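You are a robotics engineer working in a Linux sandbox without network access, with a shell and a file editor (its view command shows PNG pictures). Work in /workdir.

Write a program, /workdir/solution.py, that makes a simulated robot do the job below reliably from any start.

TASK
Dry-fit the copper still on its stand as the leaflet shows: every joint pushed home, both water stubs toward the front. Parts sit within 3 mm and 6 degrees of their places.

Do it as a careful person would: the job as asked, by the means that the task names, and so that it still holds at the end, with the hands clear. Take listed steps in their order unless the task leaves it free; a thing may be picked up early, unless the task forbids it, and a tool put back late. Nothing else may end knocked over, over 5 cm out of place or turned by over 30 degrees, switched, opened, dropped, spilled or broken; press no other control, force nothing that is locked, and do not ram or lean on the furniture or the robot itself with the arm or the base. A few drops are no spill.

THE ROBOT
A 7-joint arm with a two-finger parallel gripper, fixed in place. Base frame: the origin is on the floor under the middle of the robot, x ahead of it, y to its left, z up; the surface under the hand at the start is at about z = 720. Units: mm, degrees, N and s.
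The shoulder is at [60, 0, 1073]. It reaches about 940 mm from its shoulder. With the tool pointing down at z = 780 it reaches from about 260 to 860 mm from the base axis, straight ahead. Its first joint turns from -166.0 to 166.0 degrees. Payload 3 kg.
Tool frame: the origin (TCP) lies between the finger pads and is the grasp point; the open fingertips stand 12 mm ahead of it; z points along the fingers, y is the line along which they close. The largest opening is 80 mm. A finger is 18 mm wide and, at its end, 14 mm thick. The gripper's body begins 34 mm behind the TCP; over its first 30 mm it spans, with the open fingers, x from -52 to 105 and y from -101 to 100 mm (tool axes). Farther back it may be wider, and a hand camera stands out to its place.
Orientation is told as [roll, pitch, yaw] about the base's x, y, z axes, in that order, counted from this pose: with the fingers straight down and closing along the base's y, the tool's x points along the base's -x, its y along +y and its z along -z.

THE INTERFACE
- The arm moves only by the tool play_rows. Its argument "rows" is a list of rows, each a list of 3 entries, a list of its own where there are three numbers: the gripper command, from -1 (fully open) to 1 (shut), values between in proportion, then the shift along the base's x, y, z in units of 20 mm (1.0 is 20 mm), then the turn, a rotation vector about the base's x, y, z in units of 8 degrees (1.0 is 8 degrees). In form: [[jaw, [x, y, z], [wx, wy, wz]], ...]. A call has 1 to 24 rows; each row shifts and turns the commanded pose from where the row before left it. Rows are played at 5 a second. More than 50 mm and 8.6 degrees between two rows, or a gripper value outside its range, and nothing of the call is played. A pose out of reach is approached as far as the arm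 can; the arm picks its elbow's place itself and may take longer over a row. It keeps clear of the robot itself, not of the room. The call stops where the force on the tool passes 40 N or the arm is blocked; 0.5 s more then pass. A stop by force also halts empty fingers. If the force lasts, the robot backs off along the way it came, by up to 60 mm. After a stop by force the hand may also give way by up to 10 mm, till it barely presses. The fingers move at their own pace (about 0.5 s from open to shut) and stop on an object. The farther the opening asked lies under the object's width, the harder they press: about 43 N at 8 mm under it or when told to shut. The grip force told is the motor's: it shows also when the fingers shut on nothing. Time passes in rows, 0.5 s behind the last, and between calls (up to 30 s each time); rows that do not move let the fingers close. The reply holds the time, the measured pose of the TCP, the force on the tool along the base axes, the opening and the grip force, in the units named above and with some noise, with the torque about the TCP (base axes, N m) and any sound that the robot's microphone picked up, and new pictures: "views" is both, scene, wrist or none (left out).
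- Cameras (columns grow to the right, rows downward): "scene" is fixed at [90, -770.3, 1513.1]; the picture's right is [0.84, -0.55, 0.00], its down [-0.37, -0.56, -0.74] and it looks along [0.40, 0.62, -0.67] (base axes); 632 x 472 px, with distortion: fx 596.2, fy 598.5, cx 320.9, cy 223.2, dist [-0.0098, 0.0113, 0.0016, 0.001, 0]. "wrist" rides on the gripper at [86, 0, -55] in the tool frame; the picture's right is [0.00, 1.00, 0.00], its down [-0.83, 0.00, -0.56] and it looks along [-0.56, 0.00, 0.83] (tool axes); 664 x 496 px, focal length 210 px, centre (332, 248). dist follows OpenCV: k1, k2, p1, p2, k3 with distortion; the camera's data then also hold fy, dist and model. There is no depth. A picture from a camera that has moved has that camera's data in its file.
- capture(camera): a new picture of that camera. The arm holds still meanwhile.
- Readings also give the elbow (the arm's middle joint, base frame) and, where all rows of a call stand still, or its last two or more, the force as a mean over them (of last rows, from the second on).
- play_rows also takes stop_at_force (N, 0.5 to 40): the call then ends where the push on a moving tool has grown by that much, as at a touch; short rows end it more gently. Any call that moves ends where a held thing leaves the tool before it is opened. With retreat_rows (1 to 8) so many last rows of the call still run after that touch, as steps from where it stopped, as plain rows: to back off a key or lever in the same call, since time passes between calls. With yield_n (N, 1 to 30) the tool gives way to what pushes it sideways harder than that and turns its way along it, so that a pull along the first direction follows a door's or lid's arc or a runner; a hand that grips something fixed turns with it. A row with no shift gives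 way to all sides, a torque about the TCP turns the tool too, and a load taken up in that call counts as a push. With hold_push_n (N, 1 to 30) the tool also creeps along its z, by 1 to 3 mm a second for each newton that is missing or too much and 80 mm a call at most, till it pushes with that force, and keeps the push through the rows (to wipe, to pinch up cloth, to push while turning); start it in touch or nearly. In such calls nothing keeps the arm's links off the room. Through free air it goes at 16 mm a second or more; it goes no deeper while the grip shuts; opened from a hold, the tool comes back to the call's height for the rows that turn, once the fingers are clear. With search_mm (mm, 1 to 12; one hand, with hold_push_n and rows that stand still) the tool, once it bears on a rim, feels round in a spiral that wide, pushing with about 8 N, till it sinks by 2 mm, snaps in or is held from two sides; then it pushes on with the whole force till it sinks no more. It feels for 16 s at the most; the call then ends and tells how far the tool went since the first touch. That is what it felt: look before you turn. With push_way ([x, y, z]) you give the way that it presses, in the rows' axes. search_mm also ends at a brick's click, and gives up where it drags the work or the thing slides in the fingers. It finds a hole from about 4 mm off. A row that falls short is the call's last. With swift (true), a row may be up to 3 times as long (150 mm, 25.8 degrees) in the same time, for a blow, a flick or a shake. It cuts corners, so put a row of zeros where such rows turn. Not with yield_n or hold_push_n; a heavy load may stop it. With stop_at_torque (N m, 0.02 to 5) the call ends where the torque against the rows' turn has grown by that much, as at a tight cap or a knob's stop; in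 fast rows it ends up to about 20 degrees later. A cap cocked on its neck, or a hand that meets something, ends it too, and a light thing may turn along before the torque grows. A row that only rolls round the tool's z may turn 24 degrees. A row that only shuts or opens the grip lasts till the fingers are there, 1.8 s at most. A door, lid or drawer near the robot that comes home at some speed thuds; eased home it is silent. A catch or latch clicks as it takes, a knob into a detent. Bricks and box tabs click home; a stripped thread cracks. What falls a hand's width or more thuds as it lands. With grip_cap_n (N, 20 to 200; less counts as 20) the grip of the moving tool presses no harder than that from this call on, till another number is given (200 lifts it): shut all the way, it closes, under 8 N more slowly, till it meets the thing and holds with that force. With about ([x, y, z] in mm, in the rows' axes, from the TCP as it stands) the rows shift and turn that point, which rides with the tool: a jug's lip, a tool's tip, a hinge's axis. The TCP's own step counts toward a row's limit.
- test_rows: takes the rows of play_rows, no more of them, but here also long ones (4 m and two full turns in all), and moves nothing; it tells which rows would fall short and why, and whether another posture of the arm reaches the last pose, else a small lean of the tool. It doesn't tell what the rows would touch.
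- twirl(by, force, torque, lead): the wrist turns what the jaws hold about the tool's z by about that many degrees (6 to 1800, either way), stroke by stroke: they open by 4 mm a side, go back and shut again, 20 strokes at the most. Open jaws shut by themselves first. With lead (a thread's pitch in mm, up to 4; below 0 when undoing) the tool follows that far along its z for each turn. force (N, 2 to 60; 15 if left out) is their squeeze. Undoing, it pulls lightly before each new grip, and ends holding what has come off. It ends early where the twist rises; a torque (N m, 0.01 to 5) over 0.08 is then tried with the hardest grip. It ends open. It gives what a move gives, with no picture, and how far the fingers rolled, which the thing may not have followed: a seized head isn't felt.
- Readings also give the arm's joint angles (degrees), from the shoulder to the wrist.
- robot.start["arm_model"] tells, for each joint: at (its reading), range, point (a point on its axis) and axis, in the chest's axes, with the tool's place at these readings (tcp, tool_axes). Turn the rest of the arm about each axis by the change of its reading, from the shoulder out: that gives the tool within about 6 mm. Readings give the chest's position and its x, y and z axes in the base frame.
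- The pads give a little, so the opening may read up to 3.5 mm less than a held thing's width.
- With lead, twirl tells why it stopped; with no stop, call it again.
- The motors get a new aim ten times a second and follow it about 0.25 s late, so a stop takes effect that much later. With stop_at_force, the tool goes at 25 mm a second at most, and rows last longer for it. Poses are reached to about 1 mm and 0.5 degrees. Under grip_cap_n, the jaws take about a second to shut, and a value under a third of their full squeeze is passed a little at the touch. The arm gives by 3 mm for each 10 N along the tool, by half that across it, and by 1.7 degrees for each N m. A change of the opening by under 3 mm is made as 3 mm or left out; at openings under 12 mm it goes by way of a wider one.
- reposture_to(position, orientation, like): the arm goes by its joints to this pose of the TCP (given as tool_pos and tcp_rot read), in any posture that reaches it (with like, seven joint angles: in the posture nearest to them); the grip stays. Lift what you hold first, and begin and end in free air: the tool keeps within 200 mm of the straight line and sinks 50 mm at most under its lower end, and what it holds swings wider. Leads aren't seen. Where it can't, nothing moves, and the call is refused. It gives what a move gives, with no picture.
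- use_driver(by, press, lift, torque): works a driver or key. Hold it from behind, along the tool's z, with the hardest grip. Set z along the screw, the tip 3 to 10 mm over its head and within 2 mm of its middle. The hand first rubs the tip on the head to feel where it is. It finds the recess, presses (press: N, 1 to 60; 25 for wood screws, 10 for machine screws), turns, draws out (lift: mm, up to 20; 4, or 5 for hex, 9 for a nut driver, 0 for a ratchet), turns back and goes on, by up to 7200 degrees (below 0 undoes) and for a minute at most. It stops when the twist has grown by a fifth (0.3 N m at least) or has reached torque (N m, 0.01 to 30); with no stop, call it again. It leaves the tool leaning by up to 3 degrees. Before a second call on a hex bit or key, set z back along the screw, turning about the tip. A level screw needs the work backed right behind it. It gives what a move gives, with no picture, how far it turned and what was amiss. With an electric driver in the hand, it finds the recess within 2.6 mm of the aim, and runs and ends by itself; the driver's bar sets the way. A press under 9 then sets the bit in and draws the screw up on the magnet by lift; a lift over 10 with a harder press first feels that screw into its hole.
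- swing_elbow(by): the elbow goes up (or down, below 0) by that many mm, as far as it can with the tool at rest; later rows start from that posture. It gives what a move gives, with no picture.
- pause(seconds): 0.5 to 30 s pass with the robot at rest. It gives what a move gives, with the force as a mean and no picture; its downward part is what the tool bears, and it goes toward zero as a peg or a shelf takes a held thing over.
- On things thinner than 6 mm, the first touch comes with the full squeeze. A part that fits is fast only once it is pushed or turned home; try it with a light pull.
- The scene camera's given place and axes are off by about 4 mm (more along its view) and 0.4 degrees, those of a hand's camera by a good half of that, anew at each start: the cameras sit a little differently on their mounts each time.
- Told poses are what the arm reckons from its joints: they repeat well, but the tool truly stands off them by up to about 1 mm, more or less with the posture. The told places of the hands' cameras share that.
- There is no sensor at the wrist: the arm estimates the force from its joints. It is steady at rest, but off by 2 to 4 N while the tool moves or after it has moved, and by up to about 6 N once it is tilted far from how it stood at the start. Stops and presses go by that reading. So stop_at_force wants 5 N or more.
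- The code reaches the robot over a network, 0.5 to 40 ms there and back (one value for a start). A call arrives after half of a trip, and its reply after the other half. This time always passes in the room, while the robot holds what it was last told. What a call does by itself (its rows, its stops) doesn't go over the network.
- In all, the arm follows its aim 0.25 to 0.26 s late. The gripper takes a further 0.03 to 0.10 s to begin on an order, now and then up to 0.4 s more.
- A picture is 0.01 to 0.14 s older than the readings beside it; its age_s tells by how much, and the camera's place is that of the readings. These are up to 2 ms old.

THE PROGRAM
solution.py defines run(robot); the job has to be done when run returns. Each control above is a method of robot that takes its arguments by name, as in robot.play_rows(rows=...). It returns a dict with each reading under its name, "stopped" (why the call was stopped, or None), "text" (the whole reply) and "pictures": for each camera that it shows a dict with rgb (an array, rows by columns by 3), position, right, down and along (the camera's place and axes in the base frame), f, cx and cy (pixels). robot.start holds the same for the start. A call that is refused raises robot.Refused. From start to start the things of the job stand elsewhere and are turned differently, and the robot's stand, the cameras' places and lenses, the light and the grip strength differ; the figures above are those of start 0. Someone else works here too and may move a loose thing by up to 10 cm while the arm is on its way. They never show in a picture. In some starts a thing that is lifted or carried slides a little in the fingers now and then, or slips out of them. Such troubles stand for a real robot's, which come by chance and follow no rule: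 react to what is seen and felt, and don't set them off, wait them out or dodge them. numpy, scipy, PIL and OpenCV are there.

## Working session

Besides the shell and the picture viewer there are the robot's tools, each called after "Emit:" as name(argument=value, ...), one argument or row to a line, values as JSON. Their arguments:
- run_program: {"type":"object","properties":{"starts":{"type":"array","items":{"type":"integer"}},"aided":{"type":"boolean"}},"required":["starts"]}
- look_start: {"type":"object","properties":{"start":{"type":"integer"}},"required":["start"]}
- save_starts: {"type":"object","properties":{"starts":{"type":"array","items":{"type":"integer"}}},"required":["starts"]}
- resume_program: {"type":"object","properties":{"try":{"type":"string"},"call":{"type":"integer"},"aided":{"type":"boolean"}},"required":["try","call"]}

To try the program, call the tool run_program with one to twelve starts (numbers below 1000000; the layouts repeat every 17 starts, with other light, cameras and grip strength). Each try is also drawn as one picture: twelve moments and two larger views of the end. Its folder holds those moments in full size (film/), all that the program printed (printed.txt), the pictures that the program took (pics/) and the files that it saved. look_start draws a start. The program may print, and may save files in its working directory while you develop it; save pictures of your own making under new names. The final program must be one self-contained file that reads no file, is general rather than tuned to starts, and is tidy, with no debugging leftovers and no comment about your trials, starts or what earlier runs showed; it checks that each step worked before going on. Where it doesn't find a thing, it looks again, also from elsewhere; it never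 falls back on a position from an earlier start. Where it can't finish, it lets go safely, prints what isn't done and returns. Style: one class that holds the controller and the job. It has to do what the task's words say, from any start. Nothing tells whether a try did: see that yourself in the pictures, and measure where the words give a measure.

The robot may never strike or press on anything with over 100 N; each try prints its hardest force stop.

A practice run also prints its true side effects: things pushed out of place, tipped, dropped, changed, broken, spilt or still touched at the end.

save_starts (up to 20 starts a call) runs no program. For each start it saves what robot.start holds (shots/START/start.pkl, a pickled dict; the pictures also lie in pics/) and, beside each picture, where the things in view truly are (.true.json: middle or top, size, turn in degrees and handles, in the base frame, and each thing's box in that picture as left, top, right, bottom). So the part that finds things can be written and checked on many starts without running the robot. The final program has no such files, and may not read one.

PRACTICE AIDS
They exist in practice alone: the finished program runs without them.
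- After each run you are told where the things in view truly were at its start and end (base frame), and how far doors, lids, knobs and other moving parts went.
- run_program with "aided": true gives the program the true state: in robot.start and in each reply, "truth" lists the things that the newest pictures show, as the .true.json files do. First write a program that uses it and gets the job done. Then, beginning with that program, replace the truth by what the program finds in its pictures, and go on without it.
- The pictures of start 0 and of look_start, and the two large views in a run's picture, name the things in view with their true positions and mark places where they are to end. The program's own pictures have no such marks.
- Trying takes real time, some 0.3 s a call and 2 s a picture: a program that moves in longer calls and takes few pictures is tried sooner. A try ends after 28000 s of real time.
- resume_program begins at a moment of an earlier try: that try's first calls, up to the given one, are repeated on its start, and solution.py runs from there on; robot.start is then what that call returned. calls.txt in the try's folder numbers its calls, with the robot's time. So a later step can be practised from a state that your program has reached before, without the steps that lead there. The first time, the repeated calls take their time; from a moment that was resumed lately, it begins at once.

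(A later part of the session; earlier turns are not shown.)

```bash
cd /workdir; cat dev/src/10_arm.py dev/src/20_see.py
```

```text
    # ---------------------------------------------------------------- the arm's model

    def link_frames(self, joints):
        """The frames of the seven links and of the tool, for an array of postures."""
        joints = np.atleast_2d(joints)
        frame, frames = shift(self.shoulder), []
        for reading, (a, d, alpha, sign, offset) in zip(joints.T, LINKS):
            theta, alpha = np.radians(sign * reading + offset), np.radians(alpha)
            c, s, ca, sa = np.cos(theta), np.sin(theta), np.cos(alpha), np.sin(alpha)
            step = np.zeros((len(joints), 4, 4))
            step[:, :3, 0] = np.stack([c, s * ca, s * sa], 1)
            step[:, :3, 1] = np.stack([-s, c * ca, c * sa], 1)
            step[:, :, 2:] = ((0, a), (-sa, -sa * d), (ca, ca * d), (0, 1))
            frame = frame @ step
            frames.append(frame)
        return np.stack(frames + [frame @ FLANGE], 1)

    def tool_at(self, joints):
        return self.link_frames(joints)[0, 7]

    def solve(self, joints, pose, rounds=6, relax=0.0):
        """Leads postures to a tool pose by least joint motion; tells which of them arrive."""
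        joints = np.array(joints, float, ndmin=2)
        signs = np.array([link[3] for link in LINKS])[:, None]
        half_range = np.ptp(JOINT_RANGE, axis=1) / 2
        for left in range(rounds, -1, -1):
            frames = self.link_frames(joints)
            tool, axes = frames[:, 7], frames[:, :7, :3, 2] * signs
            spin = Rotation.from_matrix(pose[:3, :3] @ tool[:, :3, :3].transpose(0, 2, 1)).as_rotvec()
            error = np.c_[(pose[:3, 3] - tool[:, :3, 3]) / 300, spin]
            if not left or (not relax and abs(error).max() < 3e-4):
                break
            levers = (tool[:, None, :3, 3] - frames[:, :7, :3, 3]) / 300
            jacobian = np.concatenate([np.cross(axes, levers), axes], 2)
            inverse = jacobian @ inv(jacobian.transpose(0, 2, 1) @ jacobian + 1e-3 * np.eye(6))
            step = np.degrees(inverse @ error[..., None])
            if relax and left > 3:
                off = (joints - JOINT_RANGE.mean(1)) / half_range
                wish = (relax * ((EASY_POSTURE - joints) * (0.3, 1, 1, 0, 0.3, 0.3, 0) - 150 * off ** 7))[..., None]
                step += wish - inverse @ (jacobian.transpose(0, 2, 1) @ wish)
            joints += step[..., 0] / np.maximum(1, abs(step).max(1) / 25)
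            if relax:
                joints = np.clip(joints, *JOINT_RANGE.T)
        inside = ((joints >= JOINT_RANGE[:, 0] - 3) & (joints <= JOINT_RANGE[:, 1] + 3)).all(1)
        return joints, inside & (norm(error, axis=1) < 4e-3)

    def postures(self, pose):
        """Different postures that reach a pose, the handiest first."""
        way = bearing(pose[:3, 3] - 200 * pose[:3, 2] - self.shoulder)
        seeds = [(way + swing, 10, -swing, 115, roll, 65, wrist)
                 for swing, roll, wrist in product((-45, 45), (-70, 0, 70), (-140, -45, 50))]
        eased, ok = self.solve(seeds + [self.joints], pose, 22, relax=0.2)
        found = list(eased[ok])
        found += list(np.compress(*self.solve(self.joints, pose, 12)[::-1], axis=0))
        if found:
            swung = [best + (swing, 0, -swing, 0, 0, 0, 0) for best in found[:1] for swing in (-50, 50)]
            found += list(np.compress(*self.solve(swung, pose, 10)[::-1], axis=0))
        different = []
        for joints in sorted(found, key=self.awkwardness):
            if all(abs(joints - other).max() > 15 for other in different):
                different.append(joints)
        return different[:5]

    def awkwardness(self, joints):
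        off = (joints - JOINT_RANGE.mean(1)) / np.ptp(JOINT_RANGE, axis=1) * 2
        return (off ** 6).sum() + (joints[2] / 90) ** 2 + abs(joints - self.joints).max() / 150

    def follow(self, joints, poses):
        """The postures that the arm passes along these poses, or None where it cannot."""
        passed = []
        for pose in poses:
            (joints,), (ok,) = self.solve(joints, pose)
            if not ok:
                return None
            passed.append(joints)
        return np.array(passed)

    @staticmethod
    def line(*corners, spacing=20):
        """Poses along straight lines through the corners."""
        poses = [corners[0]]
        for a, b in zip(corners, corners[1:]):
            step, spin = difference(a, b)
            count = int(max(norm(step), 3 * norm(spin)) / spacing) + 1
            poses += [between(a, b, (i + 1) / count) for i in range(count)]
        return poses

    # ---------------------------------------------------------------- room to move in

    def obstacles(self, without=()):
        """Points on all that stands on the table, and on the robot's own foot."""
        foot = skin([lathe([(105, -340), (100, -200), (75, -150), (75, -40)])], spacing=12) + self.shoulder
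        clouds = [foot, self.clutter] + ([] if self.kit is None else [apply(self.kit, FITTINGS)])
        clouds += [apply(part.pose, SHAPES[part.kind].points) for part in self.parts
                   if part is not self.held and not any(part is other for other in without)]
        return cKDTree(np.vstack(clouds))

    def headroom(self, points):
        """How far points are from the table, the board, the stand's plate and the wall behind."""
        if not self.parts:
            return points[..., 2] - 1020
        local = apply(inv(self.kit), points)
        slabs = self.box_distance(local.reshape(-1, 3), STAND.boxes).reshape(local.shape[:-1])
        return np.minimum.reduce([slabs, local[..., 2] - TABLE_LEVEL, WALL_AT - local[..., 1]])

    @staticmethod
    def box_distance(points, boxes):
        outside = np.maximum(boxes[:, 0] - points[:, None], points[:, None] - boxes[:, 1])
        return (norm(np.maximum(outside, 0), axis=2) + np.minimum(outside.max(2), 0)).min(1)

    @staticmethod
    def finger_boxes(opening, shut_to=None):
        """The fingers at an opening, or the space that they sweep as they shut."""
        left = FINGER_BOXES + np.outer((opening if shut_to is None else shut_to, opening), Y / 2)
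        return np.concatenate([left, np.sort(left * (1, -1, 1), axis=1)])

    def gap(self, pose, boxes, cloud, floor=True):
        """The least distance from boxes that ride on the tool to the obstacles (35 at most)."""
        points = apply(inv(pose), cloud.data)
        for axis, (low, high) in enumerate(zip(boxes.min((0, 1)), boxes.max((0, 1)))):
            points = points[(points[:, axis] > low - 35) & (points[:, axis] < high + 35)]
        least = self.box_distance(points, boxes).min(initial=35)
        if floor:
            corners = np.where(BOX_CORNERS[:, None], boxes[:, 1], boxes[:, 0])
            least = min(least, self.headroom(apply(pose, corners)).min())
        return least

    def arm_gap(self, postures, cloud):
        """The least distance from the arm's links to the obstacles, for each posture."""
        frames = self.link_frames(postures)[:, ARM_BALLS[:, 0].astype(int)]
        centres = (frames[..., :3, :3] @ ARM_BALLS[:, 1:4, None])[..., 0] + frames[..., :3, 3]
        distance = np.minimum(cloud.query(centres, distance_upper_bound=130)[0], self.headroom(centres))
        return (distance - ARM_BALLS[:, 4]).min(1)

    def all_gap(self, joints, cloud):
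        """The least distance from the arm, the hand and what it holds to the obstacles."""
        pose = self.tool_at(joints)
        least = min(self.arm_gap(joints, cloud)[0], self.gap(pose, HAND_BOXES, cloud),
                    self.gap(pose, self.finger_boxes(self.reading["width"]), cloud))
        if self.held:
            points = apply(pose @ self.held.in_hand, SHAPES[self.held.kind].points[::3])
            least = min(least, cloud.query(points, distance_upper_bound=60)[0].min(), self.headroom(points).min())
        return least

    def route(self, goal):
        """Postures that lead from the present one to the goal, well clear of everything."""
        cloud, start = self.obstacles(), self.joints
        ends = [(joints, self.tool_at(joints), self.all_gap(joints, cloud)) for joints in (start, goal)]

        def raised(end, height, inward):
            joints, pose, _ = end
            toward = (self.shoulder - pose[:3, 3]) * (1, 1, 0)
            pose = shift(Z * max(0, height - pose[2, 3]) + toward * inward / norm(toward)) @ pose
            (joints,), (ok,) = self.solve(joints, pose, 12)
            return joints if ok else self.solve(joints, pose, 16, relax=0.1)[0][0]

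        def clear(path, margin):
            for joints in path[::2]:
                place = self.tool_at(joints)[:3, 3]
                allowed = min([margin] + [gap - 2 + 0.1 * norm(place - pose[:3, 3]) for _, pose, gap in ends])
                if self.all_gap(joints, cloud) < allowed:
                    return False
            return True

        top = max(pose[2, 3] for _, pose, _ in ends)
        tucked = np.array([0, -25, 0, 105, 0, 100, 0.0]) + (start + goal) / 2 * (1, 0, 0, 0, 0, 0, 1)
        choices = [(None, 0, False)] + [(top + up, inward, via) for via, inward, up in
                                        product((False, True), (0, 70, 150), (0, 50, 110, 180, 260, 340))]
        for margin, (height, inward, via) in product((30, 14), choices):
            stops = [start, goal]
            if height is not None:
                stops[1:1] = [raised(ends[0], height, inward)] + [tucked] * via + [raised(ends[1], height, inward)]
            legs = [np.linspace(a, b, int(abs(b - a).max() / 1.5) + 2)[1:] for a, b in zip(stops, stops[1:])]
            if all(clear(leg, margin) for leg in legs):
                return np.vstack(legs)
        raise Setback("no clear way for the arm")

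    # ---------------------------------------------------------------- motion

    @property
    def tool(self):
        pose = shift(self.reading["tool_pos"])
        pose[:3, :3] = Rotation.from_euler("xyz", self.reading["tcp_rot"], degrees=True).as_matrix()
        return pose @ FINGERS_DOWN

    @property
    def joints(self):
        return np.array(self.reading["joint angles"], float)

    def play(self, poses, rest=0, **options):
        """Moves through the poses, one a row. Tells whether the move ran to its end."""
        poses = list(poses)
        poses += [poses[-1] if poses else self.aim] * rest
        for first in range(0, len(poses), 24):
            batch = [self.aim] + poses[first:first + 24]
            steps = [difference(a, b) for a, b in zip(batch, batch[1:])]
            rows = [[1 - self.opening / 40, (step / 20).tolist(), (spin / 8).tolist()] for step, spin in steps]
            self.reading = self.robot.play_rows(rows=rows, **options)
            self.aim = batch[-1]
            if self.reading["stopped"]:
                self.aim = self.tool
                return False
        return True

    def paced(self, poses, pace):
        """Rows along a chain of poses: at most `pace` mm each, with a gentle start and end."""
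        poses = [self.aim] + list(poses)
        steps = [difference(a, b) for a, b in zip(poses, poses[1:])]
        clock = np.cumsum([0] + [max(norm(step) / pace, norm(spin) / 7.5, 1e-6) for step, spin in steps])
        count = int(clock[-1] + (2 if pace > 12 and clock[-1] > 0.4 else 1))
        share = np.minimum(1, np.minimum(np.arange(1, count + 1), np.arange(count, 0, -1)) / (2 if pace > 12 else 1))
        marks = np.interp(np.cumsum(share) / share.sum() * clock[-1], clock, range(len(poses)))
        index = np.minimum(marks.astype(int), len(poses) - 2)
        return [between(poses[i], poses[i + 1], mark - i) for i, mark in zip(index, marks)]

    def glide(self, *poses, pace=25, rest=0):
        """Moves along straight lines through free air."""
        if not self.play(self.paced(poses, pace), rest):
            raise Setback(self.reading["stopped"])

    def settle(self, pose, within=0.6):
        """Moves to a pose in free air and takes out what the arm stays off it."""
        self.glide(pose, pace=15, rest=1)
        for _ in range(3):
            step, spin = difference(self.tool, pose)
            if norm(step) < within and norm(spin) < within:
                break
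            self.play([moved(self.aim, step, spin)], rest=1)
            if norm(step) > 1.3 or norm(spin) > 0.7:
                self.aim = pose

    def travel(self, goal):
        """Takes the arm to a posture."""
        path = self.route(goal)
        while len(path):
            poses = self.link_frames(path)[:, 7]
            joints, count = self.joints, 0
            for wanted, pose in zip(path, poses):
                (joints,), (ok,) = self.solve(joints, pose)
                if not ok or abs(joints - wanted).max() > 9:
                    break
                count += 1
            if count == len(path) or count >= 20:
                count = count if count == len(path) else count - 5
                self.glide(*poses[:count], pace=32 if self.held else 45)
            else:
                count = min(len(path), count + 18)
                self.reposture(path[count - 1], poses[:count])
            path = path[count:]
        if norm(difference(self.tool, self.aim)[0]) > 3:
            self.play([], rest=3)
            pose, self.aim = self.aim, self.tool
            self.glide(pose, rest=1)

    def reposture(self, joints, poses):
        """A short stretch by the joints, where the elbow has to go another way than it would."""
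        angles = Rotation.from_matrix((poses[-1] @ FINGERS_DOWN)[:3, :3]).as_euler("xyz", degrees=True)
        try:
            self.reading = self.robot.reposture_to(position=poses[-1][:3, 3].tolist(), orientation=angles.tolist(),
                                                   like=joints.tolist())
        except self.robot.Refused:
            self.glide(*poses)
            return
        self.aim = poses[-1]
        if self.reading["stopped"]:
            self.aim = self.tool
            raise Setback(self.reading["stopped"])

    def set_fingers(self, opening):
        self.opening = float(np.clip(opening, 0, 80))
        self.play([], rest=2)

    # ---------------------------------------------------------------- pictures and outlines

    def view(self, picture, reading):
        """A wrist picture with the tool's pose, as brightness and two colour differences."""
        left, _, right = np.linalg.svd(np.c_[picture["right"], picture["down"], picture["along"]])
        tool = shift(reading["tool_pos"])
        tool[:3, :3] = left @ right @ CAMERA_MOUNT[:3, :3].T
        rgb = picture["rgb"].astype(np.float32)
        rgb *= 110 / max(rgb[:300].mean(), 30)
        image = cv2.GaussianBlur(rgb @ np.float32([[.33, 1.1, .3], [.45, -1.1, .3], [.22, 0, -.6]]), (0, 0), 0.5)
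        grain = np.median(norm(image[:300, 1:] - image[:300, :-1], axis=2))
        return Record(tool=tool, rgb=rgb, image=image, faint=2.5 + 0.8 * grain, opening=reading["width"],
                      focus=picture["f"], centre=np.array([picture["cx"], picture["cy"]]) - 0.5)

    def snap(self):
        return self.view(self.robot.capture(camera="wrist")["pictures"]["wrist"], self.reading)

    def project(self, view, points):
        """Pixels, depths and whether the points are inside the picture."""
        local = apply(inv(view.tool @ self.mount), points)
        depth = np.maximum(local[..., 2:], 1)
        pixels = local[..., :2] / depth * view.focus + view.centre
        inside = (local[..., 2] > 15) & ((pixels > 4) & (pixels < 2 * view.centre - 4)).all(-1)
        return pixels, depth, inside

    @staticmethod
    def behind_boxes(points, eye, boxes, grow):
        rays = (eye - points)[:, None]
        rays = np.where(abs(rays) < 1e-9, 1e-9, rays)
        a, b = (boxes[:, 0] - grow - points[:, None]) / rays, (boxes[:, 1] + grow - points[:, None]) / rays
        enter, leave = np.minimum(a, b).max(2), np.maximum(a, b).min(2)
        return ((enter < leave) & (leave > 0.003) & (enter < 1)).any(1)

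    def behind_hand(self, view, points):
        to_tool = inv(view.tool)
        boxes = np.concatenate([HAND_BOXES[:1], self.finger_boxes(view.opening)])
        return self.behind_boxes(apply(to_tool, points), self.mount[:3, 3], boxes, 0.8)

    def behind(self, body, pose, points, eye):
        """Which points a body hides from the eye."""
        hidden = self.behind_boxes(apply(inv(pose), points), apply(inv(pose), eye), body.boxes, -0.2)
        for shell in body.lathes:
            to_shell = inv(pose @ shell.frame)
            start = apply(to_shell, points)
            ray = apply(to_shell, eye) - start
            length = norm(ray, axis=1, keepdims=True)
            ray /= length
            radius, height = shell.profile[:, 0] - 0.4, shell.profile[:, 1].copy()
            height[[0, -1]] += 0.15, -0.15
            rise = np.maximum(np.diff(height), 1e-3)
            slope = np.diff(radius) / rise
            here, change = radius[:-1] + slope * (start[:, 2:] - height[:-1]), slope * ray[:, 2:]
            a = (ray[:, :2] ** 2).sum(1, keepdims=True) - change ** 2 + 1e-12
            b = (ray[:, :2] * start[:, :2]).sum(1, keepdims=True) - here * change
            root = b * b - a * ((start[:, :2] ** 2).sum(1, keepdims=True) - here ** 2)
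            for side in (1, -1):
                far = (side * np.sqrt(np.maximum(root, 0)) - b) / a
                share = (start[:, 2:] + far * ray[:, 2:] - height[:-1]) / rise
                hidden |= ((root > 0) & (far > 0.3) & (far < length) & (share >= 0) & (share <= 1)).any(1)
        return hidden

    def outline(self, body, pose, eye, spacing):
        """Points on a body's visible edges, with tangents, outward directions and polarity.

        The polarity is 1 at a bore's edge (darker inside), -1 at the rim round it and 0 elsewhere.
        """
        pieces = []

        def add(frame, points, tangents, outward, polarity):
            tangents, outward = (np.broadcast_to(v, points.shape) @ frame[:3, :3].T for v in (tangents, outward))
            pieces.append((apply(frame, points), tangents, outward, np.full(len(points), polarity)))

        def add_line(frame, a, b, outward):
            count = int(np.clip(norm(b - a) / spacing, 1, 40))
            add(frame, a + (np.arange(count)[:, None] + 0.5) / count * (b - a), b - a, outward, 0)

        for shell in body.lathes:
            frame, profile = pose @ shell.frame, shell.profile
            seen_from = apply(inv(frame), eye)
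            rings = {i: (*corner, 0) for i, corner in enumerate(profile) if i not in shell.smooth}
            for end, bore, side in ((0, shell.bores[0], -1), (len(profile) - 1, shell.bores[1], 1)):
                if bore and side * (seen_from[2] - profile[end, 1]) > 0:
                    rings[end], rings[-1 - end] = (*profile[end], -1), (bore, profile[end, 1], 1)
            for radius, height, polarity in rings.values():
                around = np.linspace(0, 2 * np.pi, int(np.clip(2 * np.pi * radius / spacing, 10, 90)), endpoint=False)
                outward = np.c_[np.cos(around), np.sin(around), 0 * around]
                add(frame, outward * radius + height * Z, np.cross(Z, outward), outward, polarity)
            for (r0, z0), (r1, z1) in zip(profile, profile[1:]):
                if z1 - z0 > 3:
                    cosine = (r0 + (r1 - r0) / (z1 - z0) * (seen_from[2] - z0)) / (norm(seen_from[:2]) + 1e-9)
                    for side in (1, -1) if abs(cosine) < 1 else ():
                        around = np.arctan2(seen_from[1], seen_from[0]) + side * np.arccos(cosine)
                        outward = np.array([np.cos(around), np.sin(around), 0])
                        add_line(frame, outward * r0 + z0 * Z, outward * r1 + z1 * Z, outward)
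        for (x0, y0, _), (x1, y1, top) in body.boxes:
            corners = np.array([(x0, y0, top), (x1, y0, top), (x1, y1, top), (x0, y1, top)])
            for a, b in zip(corners, np.roll(corners, 1, 0)):
                add_line(pose, a, b, np.cross(Z, b - a))
        points, *rest = (np.concatenate(column) for column in zip(*pieces))
        seen = ~self.behind(body, pose, points, eye)
        return [column[seen] for column in (points, *rest)]

    def edges(self, body, pose, view, reach, others):
        """Looks across the outline, `reach` pixels either way, for edges in the picture."""
        camera = view.tool @ self.mount
        eye = camera[:3, 3]
        middle = apply(pose, body.points.mean(0))
        points, tangents, outward, polarity = self.outline(body, pose, eye, max(1.5, 3 * norm(eye - middle) / view.focus))
        pixels, depth, seen = self.project(view, points)
        seen &= ~self.behind_hand(view, points)
        for other, other_pose in others:
            if seen.any():
                seen[seen] = ~self.behind(other, other_pose, points[seen], eye)
        if seen.sum() < 5:
            return None
        points, tangents, outward, polarity, pixels, depth = (
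            column[seen] for column in (points, tangents, outward, polarity, pixels, depth))
        slope = (view.focus * camera[:3, :2].T - (pixels - view.centre)[..., None] * camera[:3, 2]) / depth[..., None]
        along = (slope @ tangents[..., None])[..., 0]
        along /= norm(along, axis=1, keepdims=True) + 1e-9
        across = along[:, ::-1] * (1, -1)
        across *= np.where(np.einsum("ni,nij,nj->n", across, slope, outward) < 0, -1, 1)[:, None]
        offsets = np.arange(-reach - 1, reach + 1.1, 0.5)
        profile = 0
        for side in (-1, 0, 1):
            where = np.float32((pixels + side * along)[:, None] + offsets[:, None] * across[:, None])
            profile += cv2.remap(view.image, where, None, cv2.INTER_CUBIC, borderMode=cv2.BORDER_REPLICATE) / 3
        change = profile[:, 2:] - profile[:, :-2]
        strength = norm(change, axis=2)
        before, here, after = strength[:, :-2], strength[:, 1:-1], strength[:, 2:]
        peak = (here > before) & (here >= after)
        weight = peak * (here ** 2 / (here ** 2 + view.faint ** 2)) ** 2
        weight *= np.where(polarity[:, None] * change[:, 1:-1, 0] < 0, 0.1, 1)
        place = offsets[2:-2] + peak * 0.25 * (before - after) / np.minimum(before - 2 * here + after, -1e-6)
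        return Record(points=points, pixels=pixels, polarity=polarity, place=place, weight=weight, view=view,
                      gain=np.einsum("ni,nij->nj", across, slope))

    @staticmethod
    def match(found, expected, blur):
        """For each outline point the edge near its expected offset, and how sure that is."""
        near = found.weight * np.exp(-0.5 * ((found.place - expected[:, None]) / blur) ** 2)
        total = near.sum(1)
        return (near * found.place).sum(1) / (total + 1e-9), total / (total + 0.15) * found.weight.max(1)

    def fit(self, body, pose, views, spread, frame=None, blurs=(3, 1.6, 0.9, 0.6), others=(), prior=None,
            calibrate=False):
        """Fits a body's pose to the pictures; returns it with the share of the outline that is seen.

        `spread` tells how far the pose may stray from `prior` along and about the axes of `frame`.
        With `calibrate` the camera's place on the hand is fitted too.
        """
        frame = shift(pose[:3, 3]) if frame is None else frame
        prior = pose if prior is None else prior
        stiffness = np.r_[spread, (4, 4, 4, 0.5, 0.5, 0.5)][:12 if calibrate else 6] ** -2.0
        for blur in blurs:
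            seen = [self.edges(body, pose, view, int(2 * blur + 2), others) for view in views]
            seen = [found for found in seen if found]
            if not seen:
                return pose, 0.0
            stray = np.concatenate(difference(np.eye(4), inv(frame) @ pose @ inv(prior) @ frame))
            if calibrate:
                stray = np.r_[stray, np.concatenate(difference(np.eye(4), inv(CAMERA_MOUNT) @ self.mount))]
            for found in seen:
                movers = [(frame, 1)] + [(found.view.tool @ self.mount, -1)] * calibrate
                found.rows = np.hstack([sign * effect @ mover[:3, :3] for mover, sign in movers for effect in (
                    found.gain, np.radians(np.cross(found.points - mover[:3, 3], found.gain)))])
            step = np.zeros(len(stiffness))
            for _ in range(5):
                matrix, vector = np.diag(stiffness), -stiffness * stray
                for found in seen:
                    offset, weight = self.match(found, found.rows @ step, blur)
                    weighted = found.rows.T * weight / max(blur, 1) ** 2
                    matrix, vector = matrix + weighted @ found.rows, vector + weighted @ offset
                step = np.linalg.solve(matrix, vector)
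            pose = frame @ shift(step[:3]) @ turn(step[3:6]) @ inv(frame) @ pose
            if calibrate:
                self.mount = self.mount @ shift(step[6:9]) @ turn(step[9:])
        hits = [(found.weight * np.exp(-(found.place - (found.rows @ step)[:, None]) ** 2)).max(1) for found in seen]
        return pose, np.concatenate(hits).mean()

    def viewpoints(self, point, distance, azimuth, slant, off_axis=(25, 10, 40)):
        """Tool poses from which the camera sees a point, those nearest the wish first.

        The camera looks along `azimuth` and `slant` degrees off the vertical; the point lies
        `off_axis` degrees from the fingers' direction.
        """
        options = []
        for swing, lean, (rank, off), farther in product(range(-180, 180, 20), (0, -15, 15, 30), enumerate(off_axis),
                                                        (1, 1.3, 1.7)):
            cost = abs(swing) / 30 + abs(lean) / 15 + rank * 0.7 + 5 * (farther - 1)
            options.append((cost, azimuth + swing, slant + lean, off, distance * farther))
        for _, way, lean, off, far in sorted(options):
            eye = apply(shift(point) @ turn(Z, way) @ turn(Y, -lean), far * Z)
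            yield shift(eye) @ turn(Z, way) @ turn(Y, off - lean) @ FINGERS_DOWN @ shift(-self.mount[:3, 3])

    def look_from(self, poses, margin=25):
        """Goes to the first of these poses that is free and in reach, and takes a picture."""
        cloud = self.obstacles()
        hand = np.concatenate([HAND_BOXES, self.finger_boxes(self.opening)])
        for pose in poses:
            if norm(pose[:3, 3] - 207 * pose[:3, 2] - self.shoulder) > 795 or self.gap(pose, hand, cloud) < margin:
                continue
            for joints in self.postures(pose):
                if self.all_gap(joints, cloud) >= margin:
                    self.travel(joints)
                    self.play([], rest=1)
                    return self.snap()
        raise Setback("no place to look from")
```

```bash
cd /workdir; cat dev/src/30_kit.py dev/src/35_parts.py
```

```text
    # ---------------------------------------------------------------- finding the kit

    @staticmethod
    def top_view(picture, level, grid):
        """A picture laid out on the level plane, and where it is valid."""
        local = (np.dstack([*grid, 0 * grid[0] + level]) - picture["position"]) @ np.c_[
            picture["right"], picture["down"], picture["along"]]
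        flat = local[..., :2] / np.maximum(local[..., 2:], 1)
        square = np.minimum((flat ** 2).sum(2, keepdims=True), 4)
        k1, k2 = picture.get("dist", (0, 0))[:2]
        pixels = flat * (1 + k1 * square + k2 * square ** 2) * (picture["f"], picture.get("fy", picture["f"]))
        pixels += picture["cx"], picture["cy"]
        rows, columns = picture["rgb"].shape[:2]
        valid = (square[..., 0] < 4) & (local[..., 2] > 50) & ((pixels > 0) & (pixels < (columns, rows))).all(2)
        if "dist" not in picture:
            valid &= pixels[..., 1] < picture["cy"] + 55
        image = cv2.remap(cv2.blur(picture["rgb"], (3, 3)), np.float32(pixels), None, cv2.INTER_LINEAR)
        return np.float32(image) + 5, np.float32(valid)

    def spot_kit(self, pictures, level=732, cell=8):
        """The rough pose of the green board with its dark stand on the wooden table, and its score."""
        grid = np.meshgrid(np.arange(-600, 1300, cell), np.arange(-1200, 1200, cell))
        layers = np.zeros((3, *grid[0].shape), np.float32)
        for picture in pictures:
            image, valid = self.top_view(picture, level, grid)
            redness = np.log(image[..., 0] / image[..., 1])
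            light = np.log(image.sum(2) / max(picture["rgb"].sum(2).mean(), 1))
            layers += np.stack([np.clip(redness, -0.2, 0.3), np.clip(light, -1, 0.2), 0 * light + 1]) * valid
        offsets = np.dstack(np.meshgrid(*[np.arange(-64, 65) * cell] * 2))

        def mean_in(layer, local, box, inner, outer):
            distance = np.maximum(box[0][:2] - local, local - box[1][:2]).max(2)
            kernel = np.float32((distance > inner) & (distance < outer))
            total, count = (cv2.filter2D(layers[i], -1, kernel / kernel.sum(), borderType=cv2.BORDER_CONSTANT)
                            for i in (layer, 2))
            return total / (count + 0.1)

        best = (-np.inf, None)
        for yaw in range(-180, 180, 4):
            local = offsets @ turn(Z, yaw)[:2, :2]
            green = mean_in(0, local, BOARD, 0, 35) - mean_in(0, local, BOARD, -45, 0)
            dark = mean_in(1, local, PLATE, 0, 30) - mean_in(1, local, PLATE, -45, 0)
            score = green + 0.5 * np.clip(dark, -1, 0.8 * np.maximum(green, 0) + 0.15)
            at = np.unravel_index(score.argmax(), score.shape)
            best = max(best, (score[at], shift((grid[0][at], grid[1][at], level)) @ turn(Z, yaw)), key=lambda b: b[0])
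        return best[1], best[0]

    def find_kit(self):
        """Finds the board; looks round from high up where the first pictures do not show it well."""
        pictures = list(self.robot.start["pictures"].values())
        for way in (None, 0, 60, -60, 120, -120):
            if way is not None:
                self.look_from([turn(Z, way) @ shift((430, 0, 1200)) @ FINGERS_DOWN], margin=0)
                pictures += [self.robot.capture(camera=name)["pictures"][name] for name in ("wrist", "scene")]
            kit, score = self.spot_kit(pictures)
            if score > 0.15:
                self.kit = kit
                return
        raise Setback("the kit board was not found")

    def overview(self, places=(-400, -200, 0, 200, 400), depth=-10, swing=0):
        """Pictures of the table from above the tallest part."""
        back = bearing(self.kit[:3, 1])
        spots = sorted((apply(self.kit, (x, depth, 0)) for x in places), key=lambda spot: np.dot(spot, self.kit[:3, 0]))
        if norm(spots[-1] - self.tool[:3, 3]) < norm(spots[0] - self.tool[:3, 3]):
            spots.reverse()
        return [self.look_from(self.viewpoints(spot, 410, back + swing, 12, (14, 25))) for spot in spots]

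    def calibrate(self, views, blurs):
        """Fits the kit's pose and the camera's place on the hand together."""
        others = [(SHAPES[part.kind], part.pose) for part in self.parts]
        self.kit, quality = self.fit(STAND, self.kit, views, (30, 30, 10, 0.02, 0.02, 5), blurs=blurs, others=others,
                                     calibrate=True)
        return quality

    # ---------------------------------------------------------------- finding the parts

    @staticmethod
    def support(spots):
        """The height of what carries a part at these places of the kit."""
        level = np.full(spots.shape[:-1], float(TABLE_LEVEL))
        for low, high in STAND.boxes[::-1]:
            level[((spots[..., :2] > low[:2]) & (spots[..., :2] < high[:2])).all(-1)] = high[2]
        return level

    def colour_maps(self, views):
        """For each view, how much its pixels look like copper, yellow cloth and paper, and which are usable."""
        layers = []
        for view in views:
            logs = np.log(cv2.GaussianBlur(view.rgb, (0, 0), 0.8) + 6)
            camera = view.tool @ self.mount
            pixels = np.dstack(np.meshgrid(*map(np.arange, logs.shape[1::-1])))
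            rays = np.dstack([(pixels - view.centre) / view.focus, np.ones(logs.shape[:2])])
            free = ~self.behind_hand(view, apply(camera, 300 * rays[::4, ::4]).reshape(-1, 3))
            free = cv2.resize(np.uint8(free.reshape(rays[::4, ::4].shape[:2])), logs.shape[1::-1])
            local = inv(self.kit) @ camera
            rays = rays @ local[:3, :3].T
            spots = local[:3, 3] - rays * local[2, 3] / np.minimum(rays[..., 2:], -0.05)
            ground = self.support(spots)
            near = (abs(spots[..., 0]) < 560) & (abs(spots[..., 1] + 35) < 200) & (free > 0)
            layers.append((logs[..., :2] - logs[..., 1:], ground, near, cv2.erode(free, np.ones((9, 9)))))
        for level in (TABLE_LEVEL, 0, PLATE[1][2]):
            if level not in self.tones:
                self.tones[level] = np.median(np.vstack([hue[near & (ground == level)] for hue, ground, near, _ in layers]), 0)
        maps = []
        for hue, ground, _, free in layers:
            usual = sum((ground == level) * tone[0] for level, tone in self.tones.items())
            wood = self.tones[TABLE_LEVEL]
            cloth = np.clip((hue[..., 1] - hue[..., 0] - wood[1] + wood[0] - 0.3) / 0.15, 0, 1)
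            copper = np.clip((hue[..., 0] - cv2.dilate(usual, np.ones((5, 5))) - 0.03) / 0.1, 0, 1) * (1 - cloth)
            paper = np.clip((wood[0] - hue[..., 0] - 0.08) / 0.08, 0, 1) * (ground == TABLE_LEVEL)
            maps.append(np.float32(np.dstack([np.log(np.dstack([copper, cloth, paper]) + 0.15), 0 * free + 1]) * free[..., None]))
        return maps

    def carve(self, views):
        """How surely each cell of the space over the table is copper, cloth or paper in all the views."""
        volume = np.zeros((*SPACE_CELLS[::-1], 4), np.float32)
        for view, colours in zip(views, self.colour_maps(views)):
            lens = np.array([(view.focus, 0, view.centre[0]), (0, view.focus, view.centre[1]), (0, 0, 1)])
            to_pixel = lens @ (inv(view.tool @ self.mount) @ self.kit @ shift(SPACE_CORNER))[:3] * (CELL, CELL, CELL, 1)
            for level, sheet in enumerate(volume):
                plane = np.c_[to_pixel[:, :2], to_pixel[:, 2:] @ (level, 1)]
                sheet += cv2.warpPerspective(colours, plane, SPACE_CELLS[:2], flags=cv2.INTER_LINEAR | cv2.WARP_INVERSE_MAP)
        seen = volume[..., 3:]
        return ((np.exp(volume[..., :3] / np.maximum(seen, 1)) - 0.15) * (seen > 1.9)).transpose(3, 2, 1, 0)

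    @staticmethod
    def likeness(copper, kind, pose, places):
        """How well a part fills the carved copper, and leaves the space round it empty, at these cells."""
        score = 0
        for points, weight in zip(TEMPLATES[kind], (1, -1)):
            points = apply(pose, points)
            cells = np.rint(points[(points[:, 2] > points[:, 2].min() + (weight < 0) * 8) & (points[:, 2] < 125)] / CELL)
            at = np.ravel_multi_index(places.T, copper.shape)[:, None] + np.int32(cells @ copper.strides / copper.itemsize)
            score = score + weight * copper.take(at, mode="clip").mean(1)
        return score

    def candidates(self, copper, kind, count):
        """The likeliest poses of a kind of part."""
        solid = np.float32(copper[..., 2:].max(2) > 0.45)
        spots = np.argwhere(cv2.morphologyEx(cv2.dilate(solid, np.ones((2, 2))), cv2.MORPH_CLOSE, np.ones((13, 13))))
        local = np.c_[spots * CELL + SPACE_CORNER[:2], np.zeros(len(spots))]
        level = self.support(local)
        found = []
        for pose in [turn(Z, yaw) @ rest for rest, yaws in RESTS[kind] for yaw in yaws]:
            turned, lean = apply(pose, SHAPES[kind].points), angle(pose[:3, 2], Z)
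            pose = shift(-np.r_[turned.mean(0)[:2], turned[:, 2].min()]) @ pose
            local[:, 2] = TABLE_LEVEL if 1 < lean < 45 else level
            if kind == "stub" and lean > 45:
                local[norm(local[:, None, :2] - CRADLES[:, :2], axis=2).min(1) < 15, 2] = CRADLE_LEVEL
            scores = self.likeness(copper, kind, pose, np.c_[spots, np.int32(np.rint((local[:, 2] - SPACE_CORNER[2]) / CELL))])
            for _ in range(4):
                best = scores.argmax()
                found.append((scores[best], local[best].copy(), pose))
                scores[norm(local[:, :2] - local[best, :2], axis=1) < 20] = -1
        chosen = []
        for score, place, pose in sorted(found, key=lambda entry: -entry[0]):
            rivals = [other for _, spot, other in chosen if norm(spot[:2] - place[:2]) < 20]
            if len(rivals) < (4 if kind == "tee" else 2) and all(norm(difference(pose, other)[1]) > 35 for other in rivals):
                chosen.append((score, place, pose))
            if len(chosen) == count:
                break
        return [(score, self.kit @ shift(place) @ pose) for score, place, pose in chosen]

    def scenery(self, without=None):
        """The bodies that may hide a part, with their poses."""
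        return [(SOCKET, self.kit)] + [(SHAPES[part.kind], part.pose) for part in self.parts
                                       if part is not without and part is not self.held]

    def fit_resting(self, kind, pose, views, others, blurs=(2.2, 1.4, 0.9, 0.6), lean=0.2):
        """Fits a part that rests on the board, on the table or on both."""
        body = SHAPES[kind]
        middle = apply(pose, body.points.mean(0))
        others = [(other, at) for other, at in others if norm(apply(at, other.points.mean(0)) - middle) < 190]
        frame = shift(middle) @ turn(Z, bearing(pose[:3, 2]))
        if kind in ("boiler", "cone", "swan neck"):
            spread = (8, 8, 4, 8, 8, 25)
        else:
            spread = (8, 8, 0.7, 20 if abs(pose[2, 2]) < 0.7 else lean, lean, 25)
        return self.fit(body, pose, views, spread, frame, blurs, others)

    def fit_tee(self, pose, views, others, **options):
        """Fits a tee, trying its branch all round."""
        fits = [self.fit_resting("tee", pose @ turn(Z, roll), views, others, **options) for roll in range(0, 360, 45)]
        return max(fits, key=lambda fit: fit[1])

    def find_parts(self, views, kinds):
        """Looks for these parts among the copper that the known ones do not account for."""
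        copper, cloth, paper = map(np.ascontiguousarray, self.carve(views))
        self.note_clutter(cloth, paper)

        def strike_out(part):
            cells = (apply(inv(self.kit) @ part.pose, SHAPES[part.kind].points) - SPACE_CORNER) / CELL
            patch = np.zeros(copper.shape[:2], np.uint8)
            cv2.fillConvexPoly(patch, cv2.convexHull(np.int32(cells[:, 1::-1].round())), 1)
            copper[cv2.dilate(patch, np.ones((5, 5))) > 0] = 0

        for part in self.parts:
            strike_out(part)
        copper[paper[..., 0] > 0.5] = 0
        for kind in sorted(kinds, key=SEARCH_ORDER.index):
            best = Record(score=FOUND)
            log = []  #D
            for tried, (likeness, pose) in enumerate(self.candidates(copper, kind, 40)):
                if tried >= 6 and best.score > SURE + (tried < 14) * 0.2:
                    break
                pose, quality = self.fit_resting(kind, pose, views, self.scenery())
                log.append((likeness + 2 * quality, likeness, quality, pose))  #D
                if likeness + 2 * quality > best.score:
                    best = Record(kind=kind, pose=pose, score=likeness + 2 * quality, placed=False)
            self.log.append((kind, log))  #D
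            if best.score > FOUND:
                if kind == "tee":
                    best.pose = self.fit_tee(best.pose, views, self.scenery())[0]
                    log.append((best.score+.001, 0, 0, best.pose))  #D
                self.parts.append(best)
                strike_out(best)

    def note_clutter(self, cloth, paper):
        """Keeps the cloth, and the leaflet that leans back from its foot, as obstacles."""
        foot = cv2.morphologyEx(np.uint8(paper[..., 0] > 0.5), cv2.MORPH_OPEN, np.ones((5, 5)))
        foot[:, :int((BOARD[1][1] - SPACE_CORNER[1]) / CELL)] = 0
        foot[:, -25:] = 0
        edge = np.array([(x, row.argmax(), 0) for x, row in enumerate(foot) if row.any()][::3]).reshape(-1, 1, 3) * CELL
        sheet = edge + np.arange(0, 330, 10)[:, None] * (0, 0.5, 0.866)
        folds = np.argwhere(cloth[::2, ::2, :16:2] > 0.7) * 2 * CELL
        self.clutter = apply(self.kit, np.vstack([sheet.reshape(-1, 3), folds]) + SPACE_CORNER)
```

```bash
cd /workdir; cat dev/src/40_plan.py; cat dev/util.py; cat dev/ev_plan.py; cat dev/t_survey.py
```

```text
    # ---------------------------------------------------------------- planning grasps

    @staticmethod
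    def rolled_up(pose):
        """A round part's pose, turned about its axis so that its x axis points as far up as it can."""
        return pose @ turn(Z, bearing(pose[2])) if abs(pose[2, 2]) < 0.7 else pose

    @staticmethod
    def spins(kind, pose):
        """The turns about a part's axis at which a hold is tried."""
        start = round(bearing(pose[2])) if abs(pose[2, 2]) < 0.7 else 0
        return (0, 180) if kind == "swan neck" else range(start, start + 360, 15)

    @staticmethod
    def holds(kind, axes):
        """The ways to hold a part whose axis has to point these ways in turn, with the least they cost."""
        tilts = (0,) if kind == "boiler" else TILTS
        for (rank, (point, width)), tilt, side, short in product(enumerate(HOLDS[kind]), tilts, (-1, 1), (0, 4, 8)):
            leans = np.array([abs(angle(axis, Z) - tilt) for axis in axes])
            if leans.max() < 95 and (side < 0 or tilt % 180) and (not short or 25 < tilt < 155):
                pose = shift(point) @ turn(Y, side * tilt) @ FINGERS_DOWN @ shift(-short * Z)
                cost = 0.15 * rank + short / 16
                yield Record(cost=cost, least=cost + ((leans / 80) ** 2).sum(), pose=pose, width=width,
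                             opening=min(80, width + 22))

    def crowding(self, poses, opening, cloud):
        """A cost for how close the hand comes to things at these poses; infinite where it would touch."""
        hand = fingers = 35
        for pose in poses:
            hand = min(hand, self.gap(pose, HAND_BOXES, cloud))
            fingers = min(fingers, self.gap(pose, self.finger_boxes(opening), cloud)) if hand > 5 else 0
            if fingers < 1.5:
                return np.inf
        return 4 * max(0, 1 - hand / 22) ** 2 + 2 * max(0, 1 - fingers / 6) ** 2

    def way(self, corners, hold, cloud):
        """A way of the hand through three poses, with the fingers shut at the second, and a first guess of its cost."""
        tool = corners[1]
        cost = self.crowding([tool], hold.opening, cloud) if tool[2, 2] < 0.1 else np.inf
        if np.isfinite(cost):
            sweep = self.gap(tool, self.finger_boxes(hold.opening, hold.width), cloud)
            cost += max(0, 1 - sweep / 3) ** 2 if sweep > 0.7 else np.inf
        lean = (angle(tool[:3, 2], -Z) / 80) ** 2
        return Record(cost=cost + lean, lean=lean, corners=corners, opening=hold.opening, joints=None)

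    def work_out(self, way, cloud):
        """Finds the best posture from which the arm follows a way, and the way's whole cost."""
        if way.joints is not None or not np.isfinite(way.cost):
            return
        path = self.line(*way.corners, spacing=25)
        crowding = max(way.cost, way.lean + self.crowding(path, way.opening, cloud))
        way.cost = np.inf
        if np.isfinite(crowding) and all(norm(pose[:3, 3] - 207 * pose[:3, 2] - self.shoulder) < 800 for pose in path):
            for joints in self.postures(path[0]):
                passed = self.follow(joints, path)
                room = 0 if passed is None else self.arm_gap(passed, cloud).min()
                if room > 10:
                    cost = crowding + 0.4 * max(map(self.awkwardness, passed)) + 3 * max(0, 1 - room / 40) ** 2
                    if cost < way.cost:
                        way.cost, way.joints = cost, joints

    def clears_part(self, kind, grip, hold):
        """Whether the hand can come in and shut on the part with its pads alone touching it."""
        own = PART_CLOUDS[kind]
        return (self.gap(grip, HAND_BOXES, own, False) > 4
                and self.gap(grip, self.finger_boxes(hold.width + 2), own, False) > 0
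                and self.gap(grip @ shift(-20 * Z), self.finger_boxes(hold.opening), own, False) > 3)

    def ways_to_pick(self, kind, pose, hold, spins, cloud):
        ways = {}
        for spin in spins:
            grip = turn(Z, spin) @ hold.pose
            tool = pose @ grip
            way = self.way([tool @ shift(-HOVER * Z), tool, shift(LIFTS.get(kind, 35) * Z) @ tool], hold, cloud)
            if np.isfinite(way.cost) and self.clears_part(kind, grip, hold):
                ways[spin] = way
        return ways

    def ways_to_place(self, seat, hold, spins, cloud):
        tools = {spin: seat.pose @ turn(Z, spin) @ hold.pose for spin in spins}
        ways = {spin: self.way([shift(seat.out * (seat.gates[0] + 12)) @ tool, tool, tool @ shift(-HOVER * Z)], hold, cloud)
                for spin, tool in tools.items()}
        return {spin: way for spin, way in ways.items() if np.isfinite(way.cost)}

    def best_pair(self, picks, places, surcharge, limit, cloud):
        """The cheapest pair of a way to pick and a way to place that costs less than the limit."""
        best = None
        for least, a, b in sorted((picks[a].cost + places[b].cost + surcharge(b - a), a, b) for a, b in product(picks, places)):
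            if least + 0.8 >= limit:
                break
            for way in picks[a], places[b]:
                if picks[a].cost + places[b].cost + surcharge(b - a) < limit:
                    self.work_out(way, cloud)
            cost = picks[a].cost + places[b].cost + surcharge(b - a)
            if cost < limit:
                best, limit = Record(cost=cost, pick=picks[a], place=places[b], spin=b - a), cost
        return best

    def plan(self, part, seat, limit=12.0):
        """The cheapest way to take a part from where it is to a seat, or None."""
        cloud, best = self.obstacles(without=[part]), None
        poses = [part.pose]
        if part.kind in REVERSIBLE:
            poses.append(part.pose @ shift(SHAPES[part.kind].points[:, 2].max() * Z) @ UPSIDE_DOWN)
            poses = [self.rolled_up(pose) for pose in poses if pose[2, 2] > -0.7]
        trials = [(hold, pose) for pose in poses for hold in self.holds(part.kind, (pose[:3, 2], seat.pose[:3, 2]))]

        def surcharge(spin):
            return seat.keyed * (spin != 0) * (1.5 + abs(wrap(spin)) / 60)

        for hold, pose in sorted(trials, key=lambda trial: trial[0].least):
            if hold.least + 0.8 > limit:
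                break
            spins = self.spins(part.kind, pose)
            places = self.ways_to_place(seat, hold, spins, cloud)
            picks = self.ways_to_pick(part.kind, pose, hold, spins, cloud) if places else {}
            pair = self.best_pair(picks, places, surcharge, limit - hold.cost, cloud)
            if pair:
                best, limit = pair, pair.cost + hold.cost
                best.cost, best.hold, best.pose = limit, hold, pose
        return best
import sys,json,pickle,time,glob; sys.path.insert(0,'/workdir/dev')
from still import *
np.set_printoptions(precision=2,suppress=True,linewidth=200)
def start(s): return pickle.load(open(f'/workdir/shots/{s}/start.pkl','rb'))
def builder(s,cls=None): return (cls or StillBuilder)(Record(start=start(s),Refused=RuntimeError))
def things(s):
    out=[]
    for c in ('scene','wrist'):
        for t in json.load(open(f'/workdir/shots/{s%17}/pics/000_{c}.true.json'))['things']:
            if not any(o['name']==t['name'] and o['centre']==t['centre'] for o in out): out.append(t)
    return out
def true_kit(s):
    T=things(s);p=[t for t in T if t['name']=='long condenser pipe'][0]
    K=turn(Z,p['yaw']);o=np.array([*p['centre'][:2],732])-apply(K,(295,75,0))
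    k=inv(K)@shift(o);l=k[:3,3];l[:2]=np.round(l[:2]/5)*5 if p['yaw']==-90 else l[:2]
    return shift(apply(K,l))@K
def sheet(ims,n,path='/tmp/a.png'):
    ims=list(ims)
    while len(ims)%n: ims.append(ims[0]*0)
    cv2.imwrite(path,np.vstack([np.hstack(ims[i:i+n]) for i in range(0,len(ims),n)])[...,::-1])
def draw(b,v,items,N=400,pad=12,label='',others=()):
    ms=[m for m in (b.edges(body,T,v,3,others) for body,T in items) if m]
    o=np.zeros((N,N,3),np.uint8)
    if not ms: return o
    uv=np.concatenate([m.pixels for m in ms]);lo=np.maximum(uv.min(0)-pad,0).astype(int);hi=(uv.max(0)+pad).astype(int)
    im=np.clip(v.rgb[lo[1]:hi[1],lo[0]:hi[0]],0,255).astype(np.uint8);K=N/max(im.shape[:2])
    im=cv2.resize(im,None,fx=K,fy=K,interpolation=cv2.INTER_CUBIC)
    for m in ms:
        r,w=b.match(m,np.zeros(len(m.points)),.7)
        for p,ww in zip((m.pixels-lo+.5)*K-.5,w): cv2.circle(im,(int(p[0]*16),int(p[1]*16)),13,(0,255,0) if ww>.4 else (0,120,255),-1,cv2.LINE_AA,4)
    o[:im.shape[0],:im.shape[1]]=im[:N,:N];cv2.putText(o,label,(4,14),0,.5,(255,255,0),1);return o
def survey(s):
    d=pickle.load(open(glob.glob(f'/workdir/runs/0[01][890]_start{s}/survey.pkl')[0],'rb'))
    b=StillBuilder(Record(start=d['start'],Refused=RuntimeError)); b.kit=d['kit']
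    return b,[b.view(p,r) for p,r,t in d['views']],d
KIND={'riveted copper boiler':'boiler','vapour cone':'cone','still collar':'collar','still cap':'cap','column tube':'column','column reducer':'reducer','copper stub':'stub','long condenser pipe':'pipe','water jacket':'jacket','jacket tee':'tee','swan neck':'swan neck'}
def all_things(s,d=None):
    d=d or survey(s)[2];out=[]
    for t in things(s)+[t for p,r,T in d['views'] for t in T]:
        if not any(o['name']==t['name'] and norm(np.subtract(o['centre'],t['centre']))<8 for o in out): out.append(t)
    return out
import sys; sys.path.insert(0,'/workdir/dev')
from util import *
import os
def found(s):
    f=f'/workdir/dev/cache/found{s}.pkl'
    b,V,d=survey(s)
    if not os.path.exists(f):
        os.makedirs('/workdir/dev/cache',exist_ok=True)
        b.calibrate(V,(8,5,3,1.6,.9,.6));b.find_parts(V,KIT)
        pickle.dump((b.kit,b.parts,b.clutter),open(f,'wb'))
    b.kit,b.parts,b.clutter=pickle.load(open(f,'rb'));return b
if __name__=='__main__':
  for s in map(int,sys.argv[1:]):
    b=found(s);done=[];o=[];t0=time.time()
    for i,st in enumerate(STEPS):
        P=(b.kit if st.base is None else done[st.base])@st.place
        if st.kind=='tee': P=P@turn(Z,bearing(P[:3,:3].T@-b.kit[:3,1]))
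        if st.kind=='swan neck': P=b.kit@shift((20,0,apply(inv(b.kit),P[:3,3])[2]))
        horizontal=abs(P[2,2])<.5
        if horizontal: P=b.rolled_up(P)
        seat=Record(pose=P,out=P[:3,2] if horizontal else Z,gates=st.gates,keyed=st.kind=='tee')
        cands=[p for p in b.parts if p.kind==st.kind and not p.placed]
        cands.sort(key=lambda p:abs((abs if st.kind=='stub' else float)(p.pose[2,2])-P[2,2])+.0001*apply(inv(b.kit),p.pose[:3,3])[0])
        part=cands[0];t=time.time();pl=b.plan(part,seat)
        if pl:
            g=pl.hold.pose;h=g[2,3];tilt=np.degrees(np.arctan2(-g[0,2],-g[2,2]))
            az=lambda T:bearing(b.kit[:3,:3].T@(-T[:3,2] if angle(T[:3,2],-Z)>20 else T[:3,0]))
            o.append(f"{st.name[:9]} {pl.cost:.1f} h{h:.0f} t{tilt:.0f} s{abs(g[0,3]) if st.kind!='swan neck' else 0:.0f} a{az(pl.pick.corners[1]):.0f}>{az(pl.place.corners[1]):.0f}"+(f" S{pl.spin}" if pl.spin and seat.keyed else '')+(f" {time.time()-t:.0f}s" if time.time()-t>5 else ''))
            b.reading=dict(b.reading);b.reading['joint angles']=pl.place.joints
        else: o.append(f"{st.name} NONE {time.time()-t:.0f}s")
        part.pose=P;part.placed=True;done.append(P)
    print(s,f'{time.time()-t0:.0f}s',' | '.join(o),flush=True)


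def run(robot):
    import pickle, time
    b = StillBuilder(robot)
    out = dict(start=robot.start, views=[])
    snap = b.snap
    def logged():
        r = robot.capture(camera="wrist")
        out["views"].append((r["pictures"]["wrist"], {k: b.reading[k] for k in ("tool_pos", "tcp_rot", "width", "joint angles", "t")}, r.get("truth")))
        print("view", b.reading["t"], b.reading["tool_pos"], b.reading["joint angles"], np.round(norm(difference(b.tool, b.aim)[0]), 1))
        return b.view(r["pictures"]["wrist"], b.reading)
    b.snap = logged
    try:
        b.glide(shift((0, 0, max(1, 1090 - b.tool[2, 3]))) @ b.tool, pace=40)
        b.find_kit()
        out["kit"] = b.kit
        b.overview((-450, -225, 0, 225, 450), -90)
        b.overview((-400, -135, 135, 400), 140)
        out["scene"] = robot.capture(camera="scene")["pictures"]["scene"]
    finally:
        pickle.dump(out, open("survey.pkl", "wb"))
```

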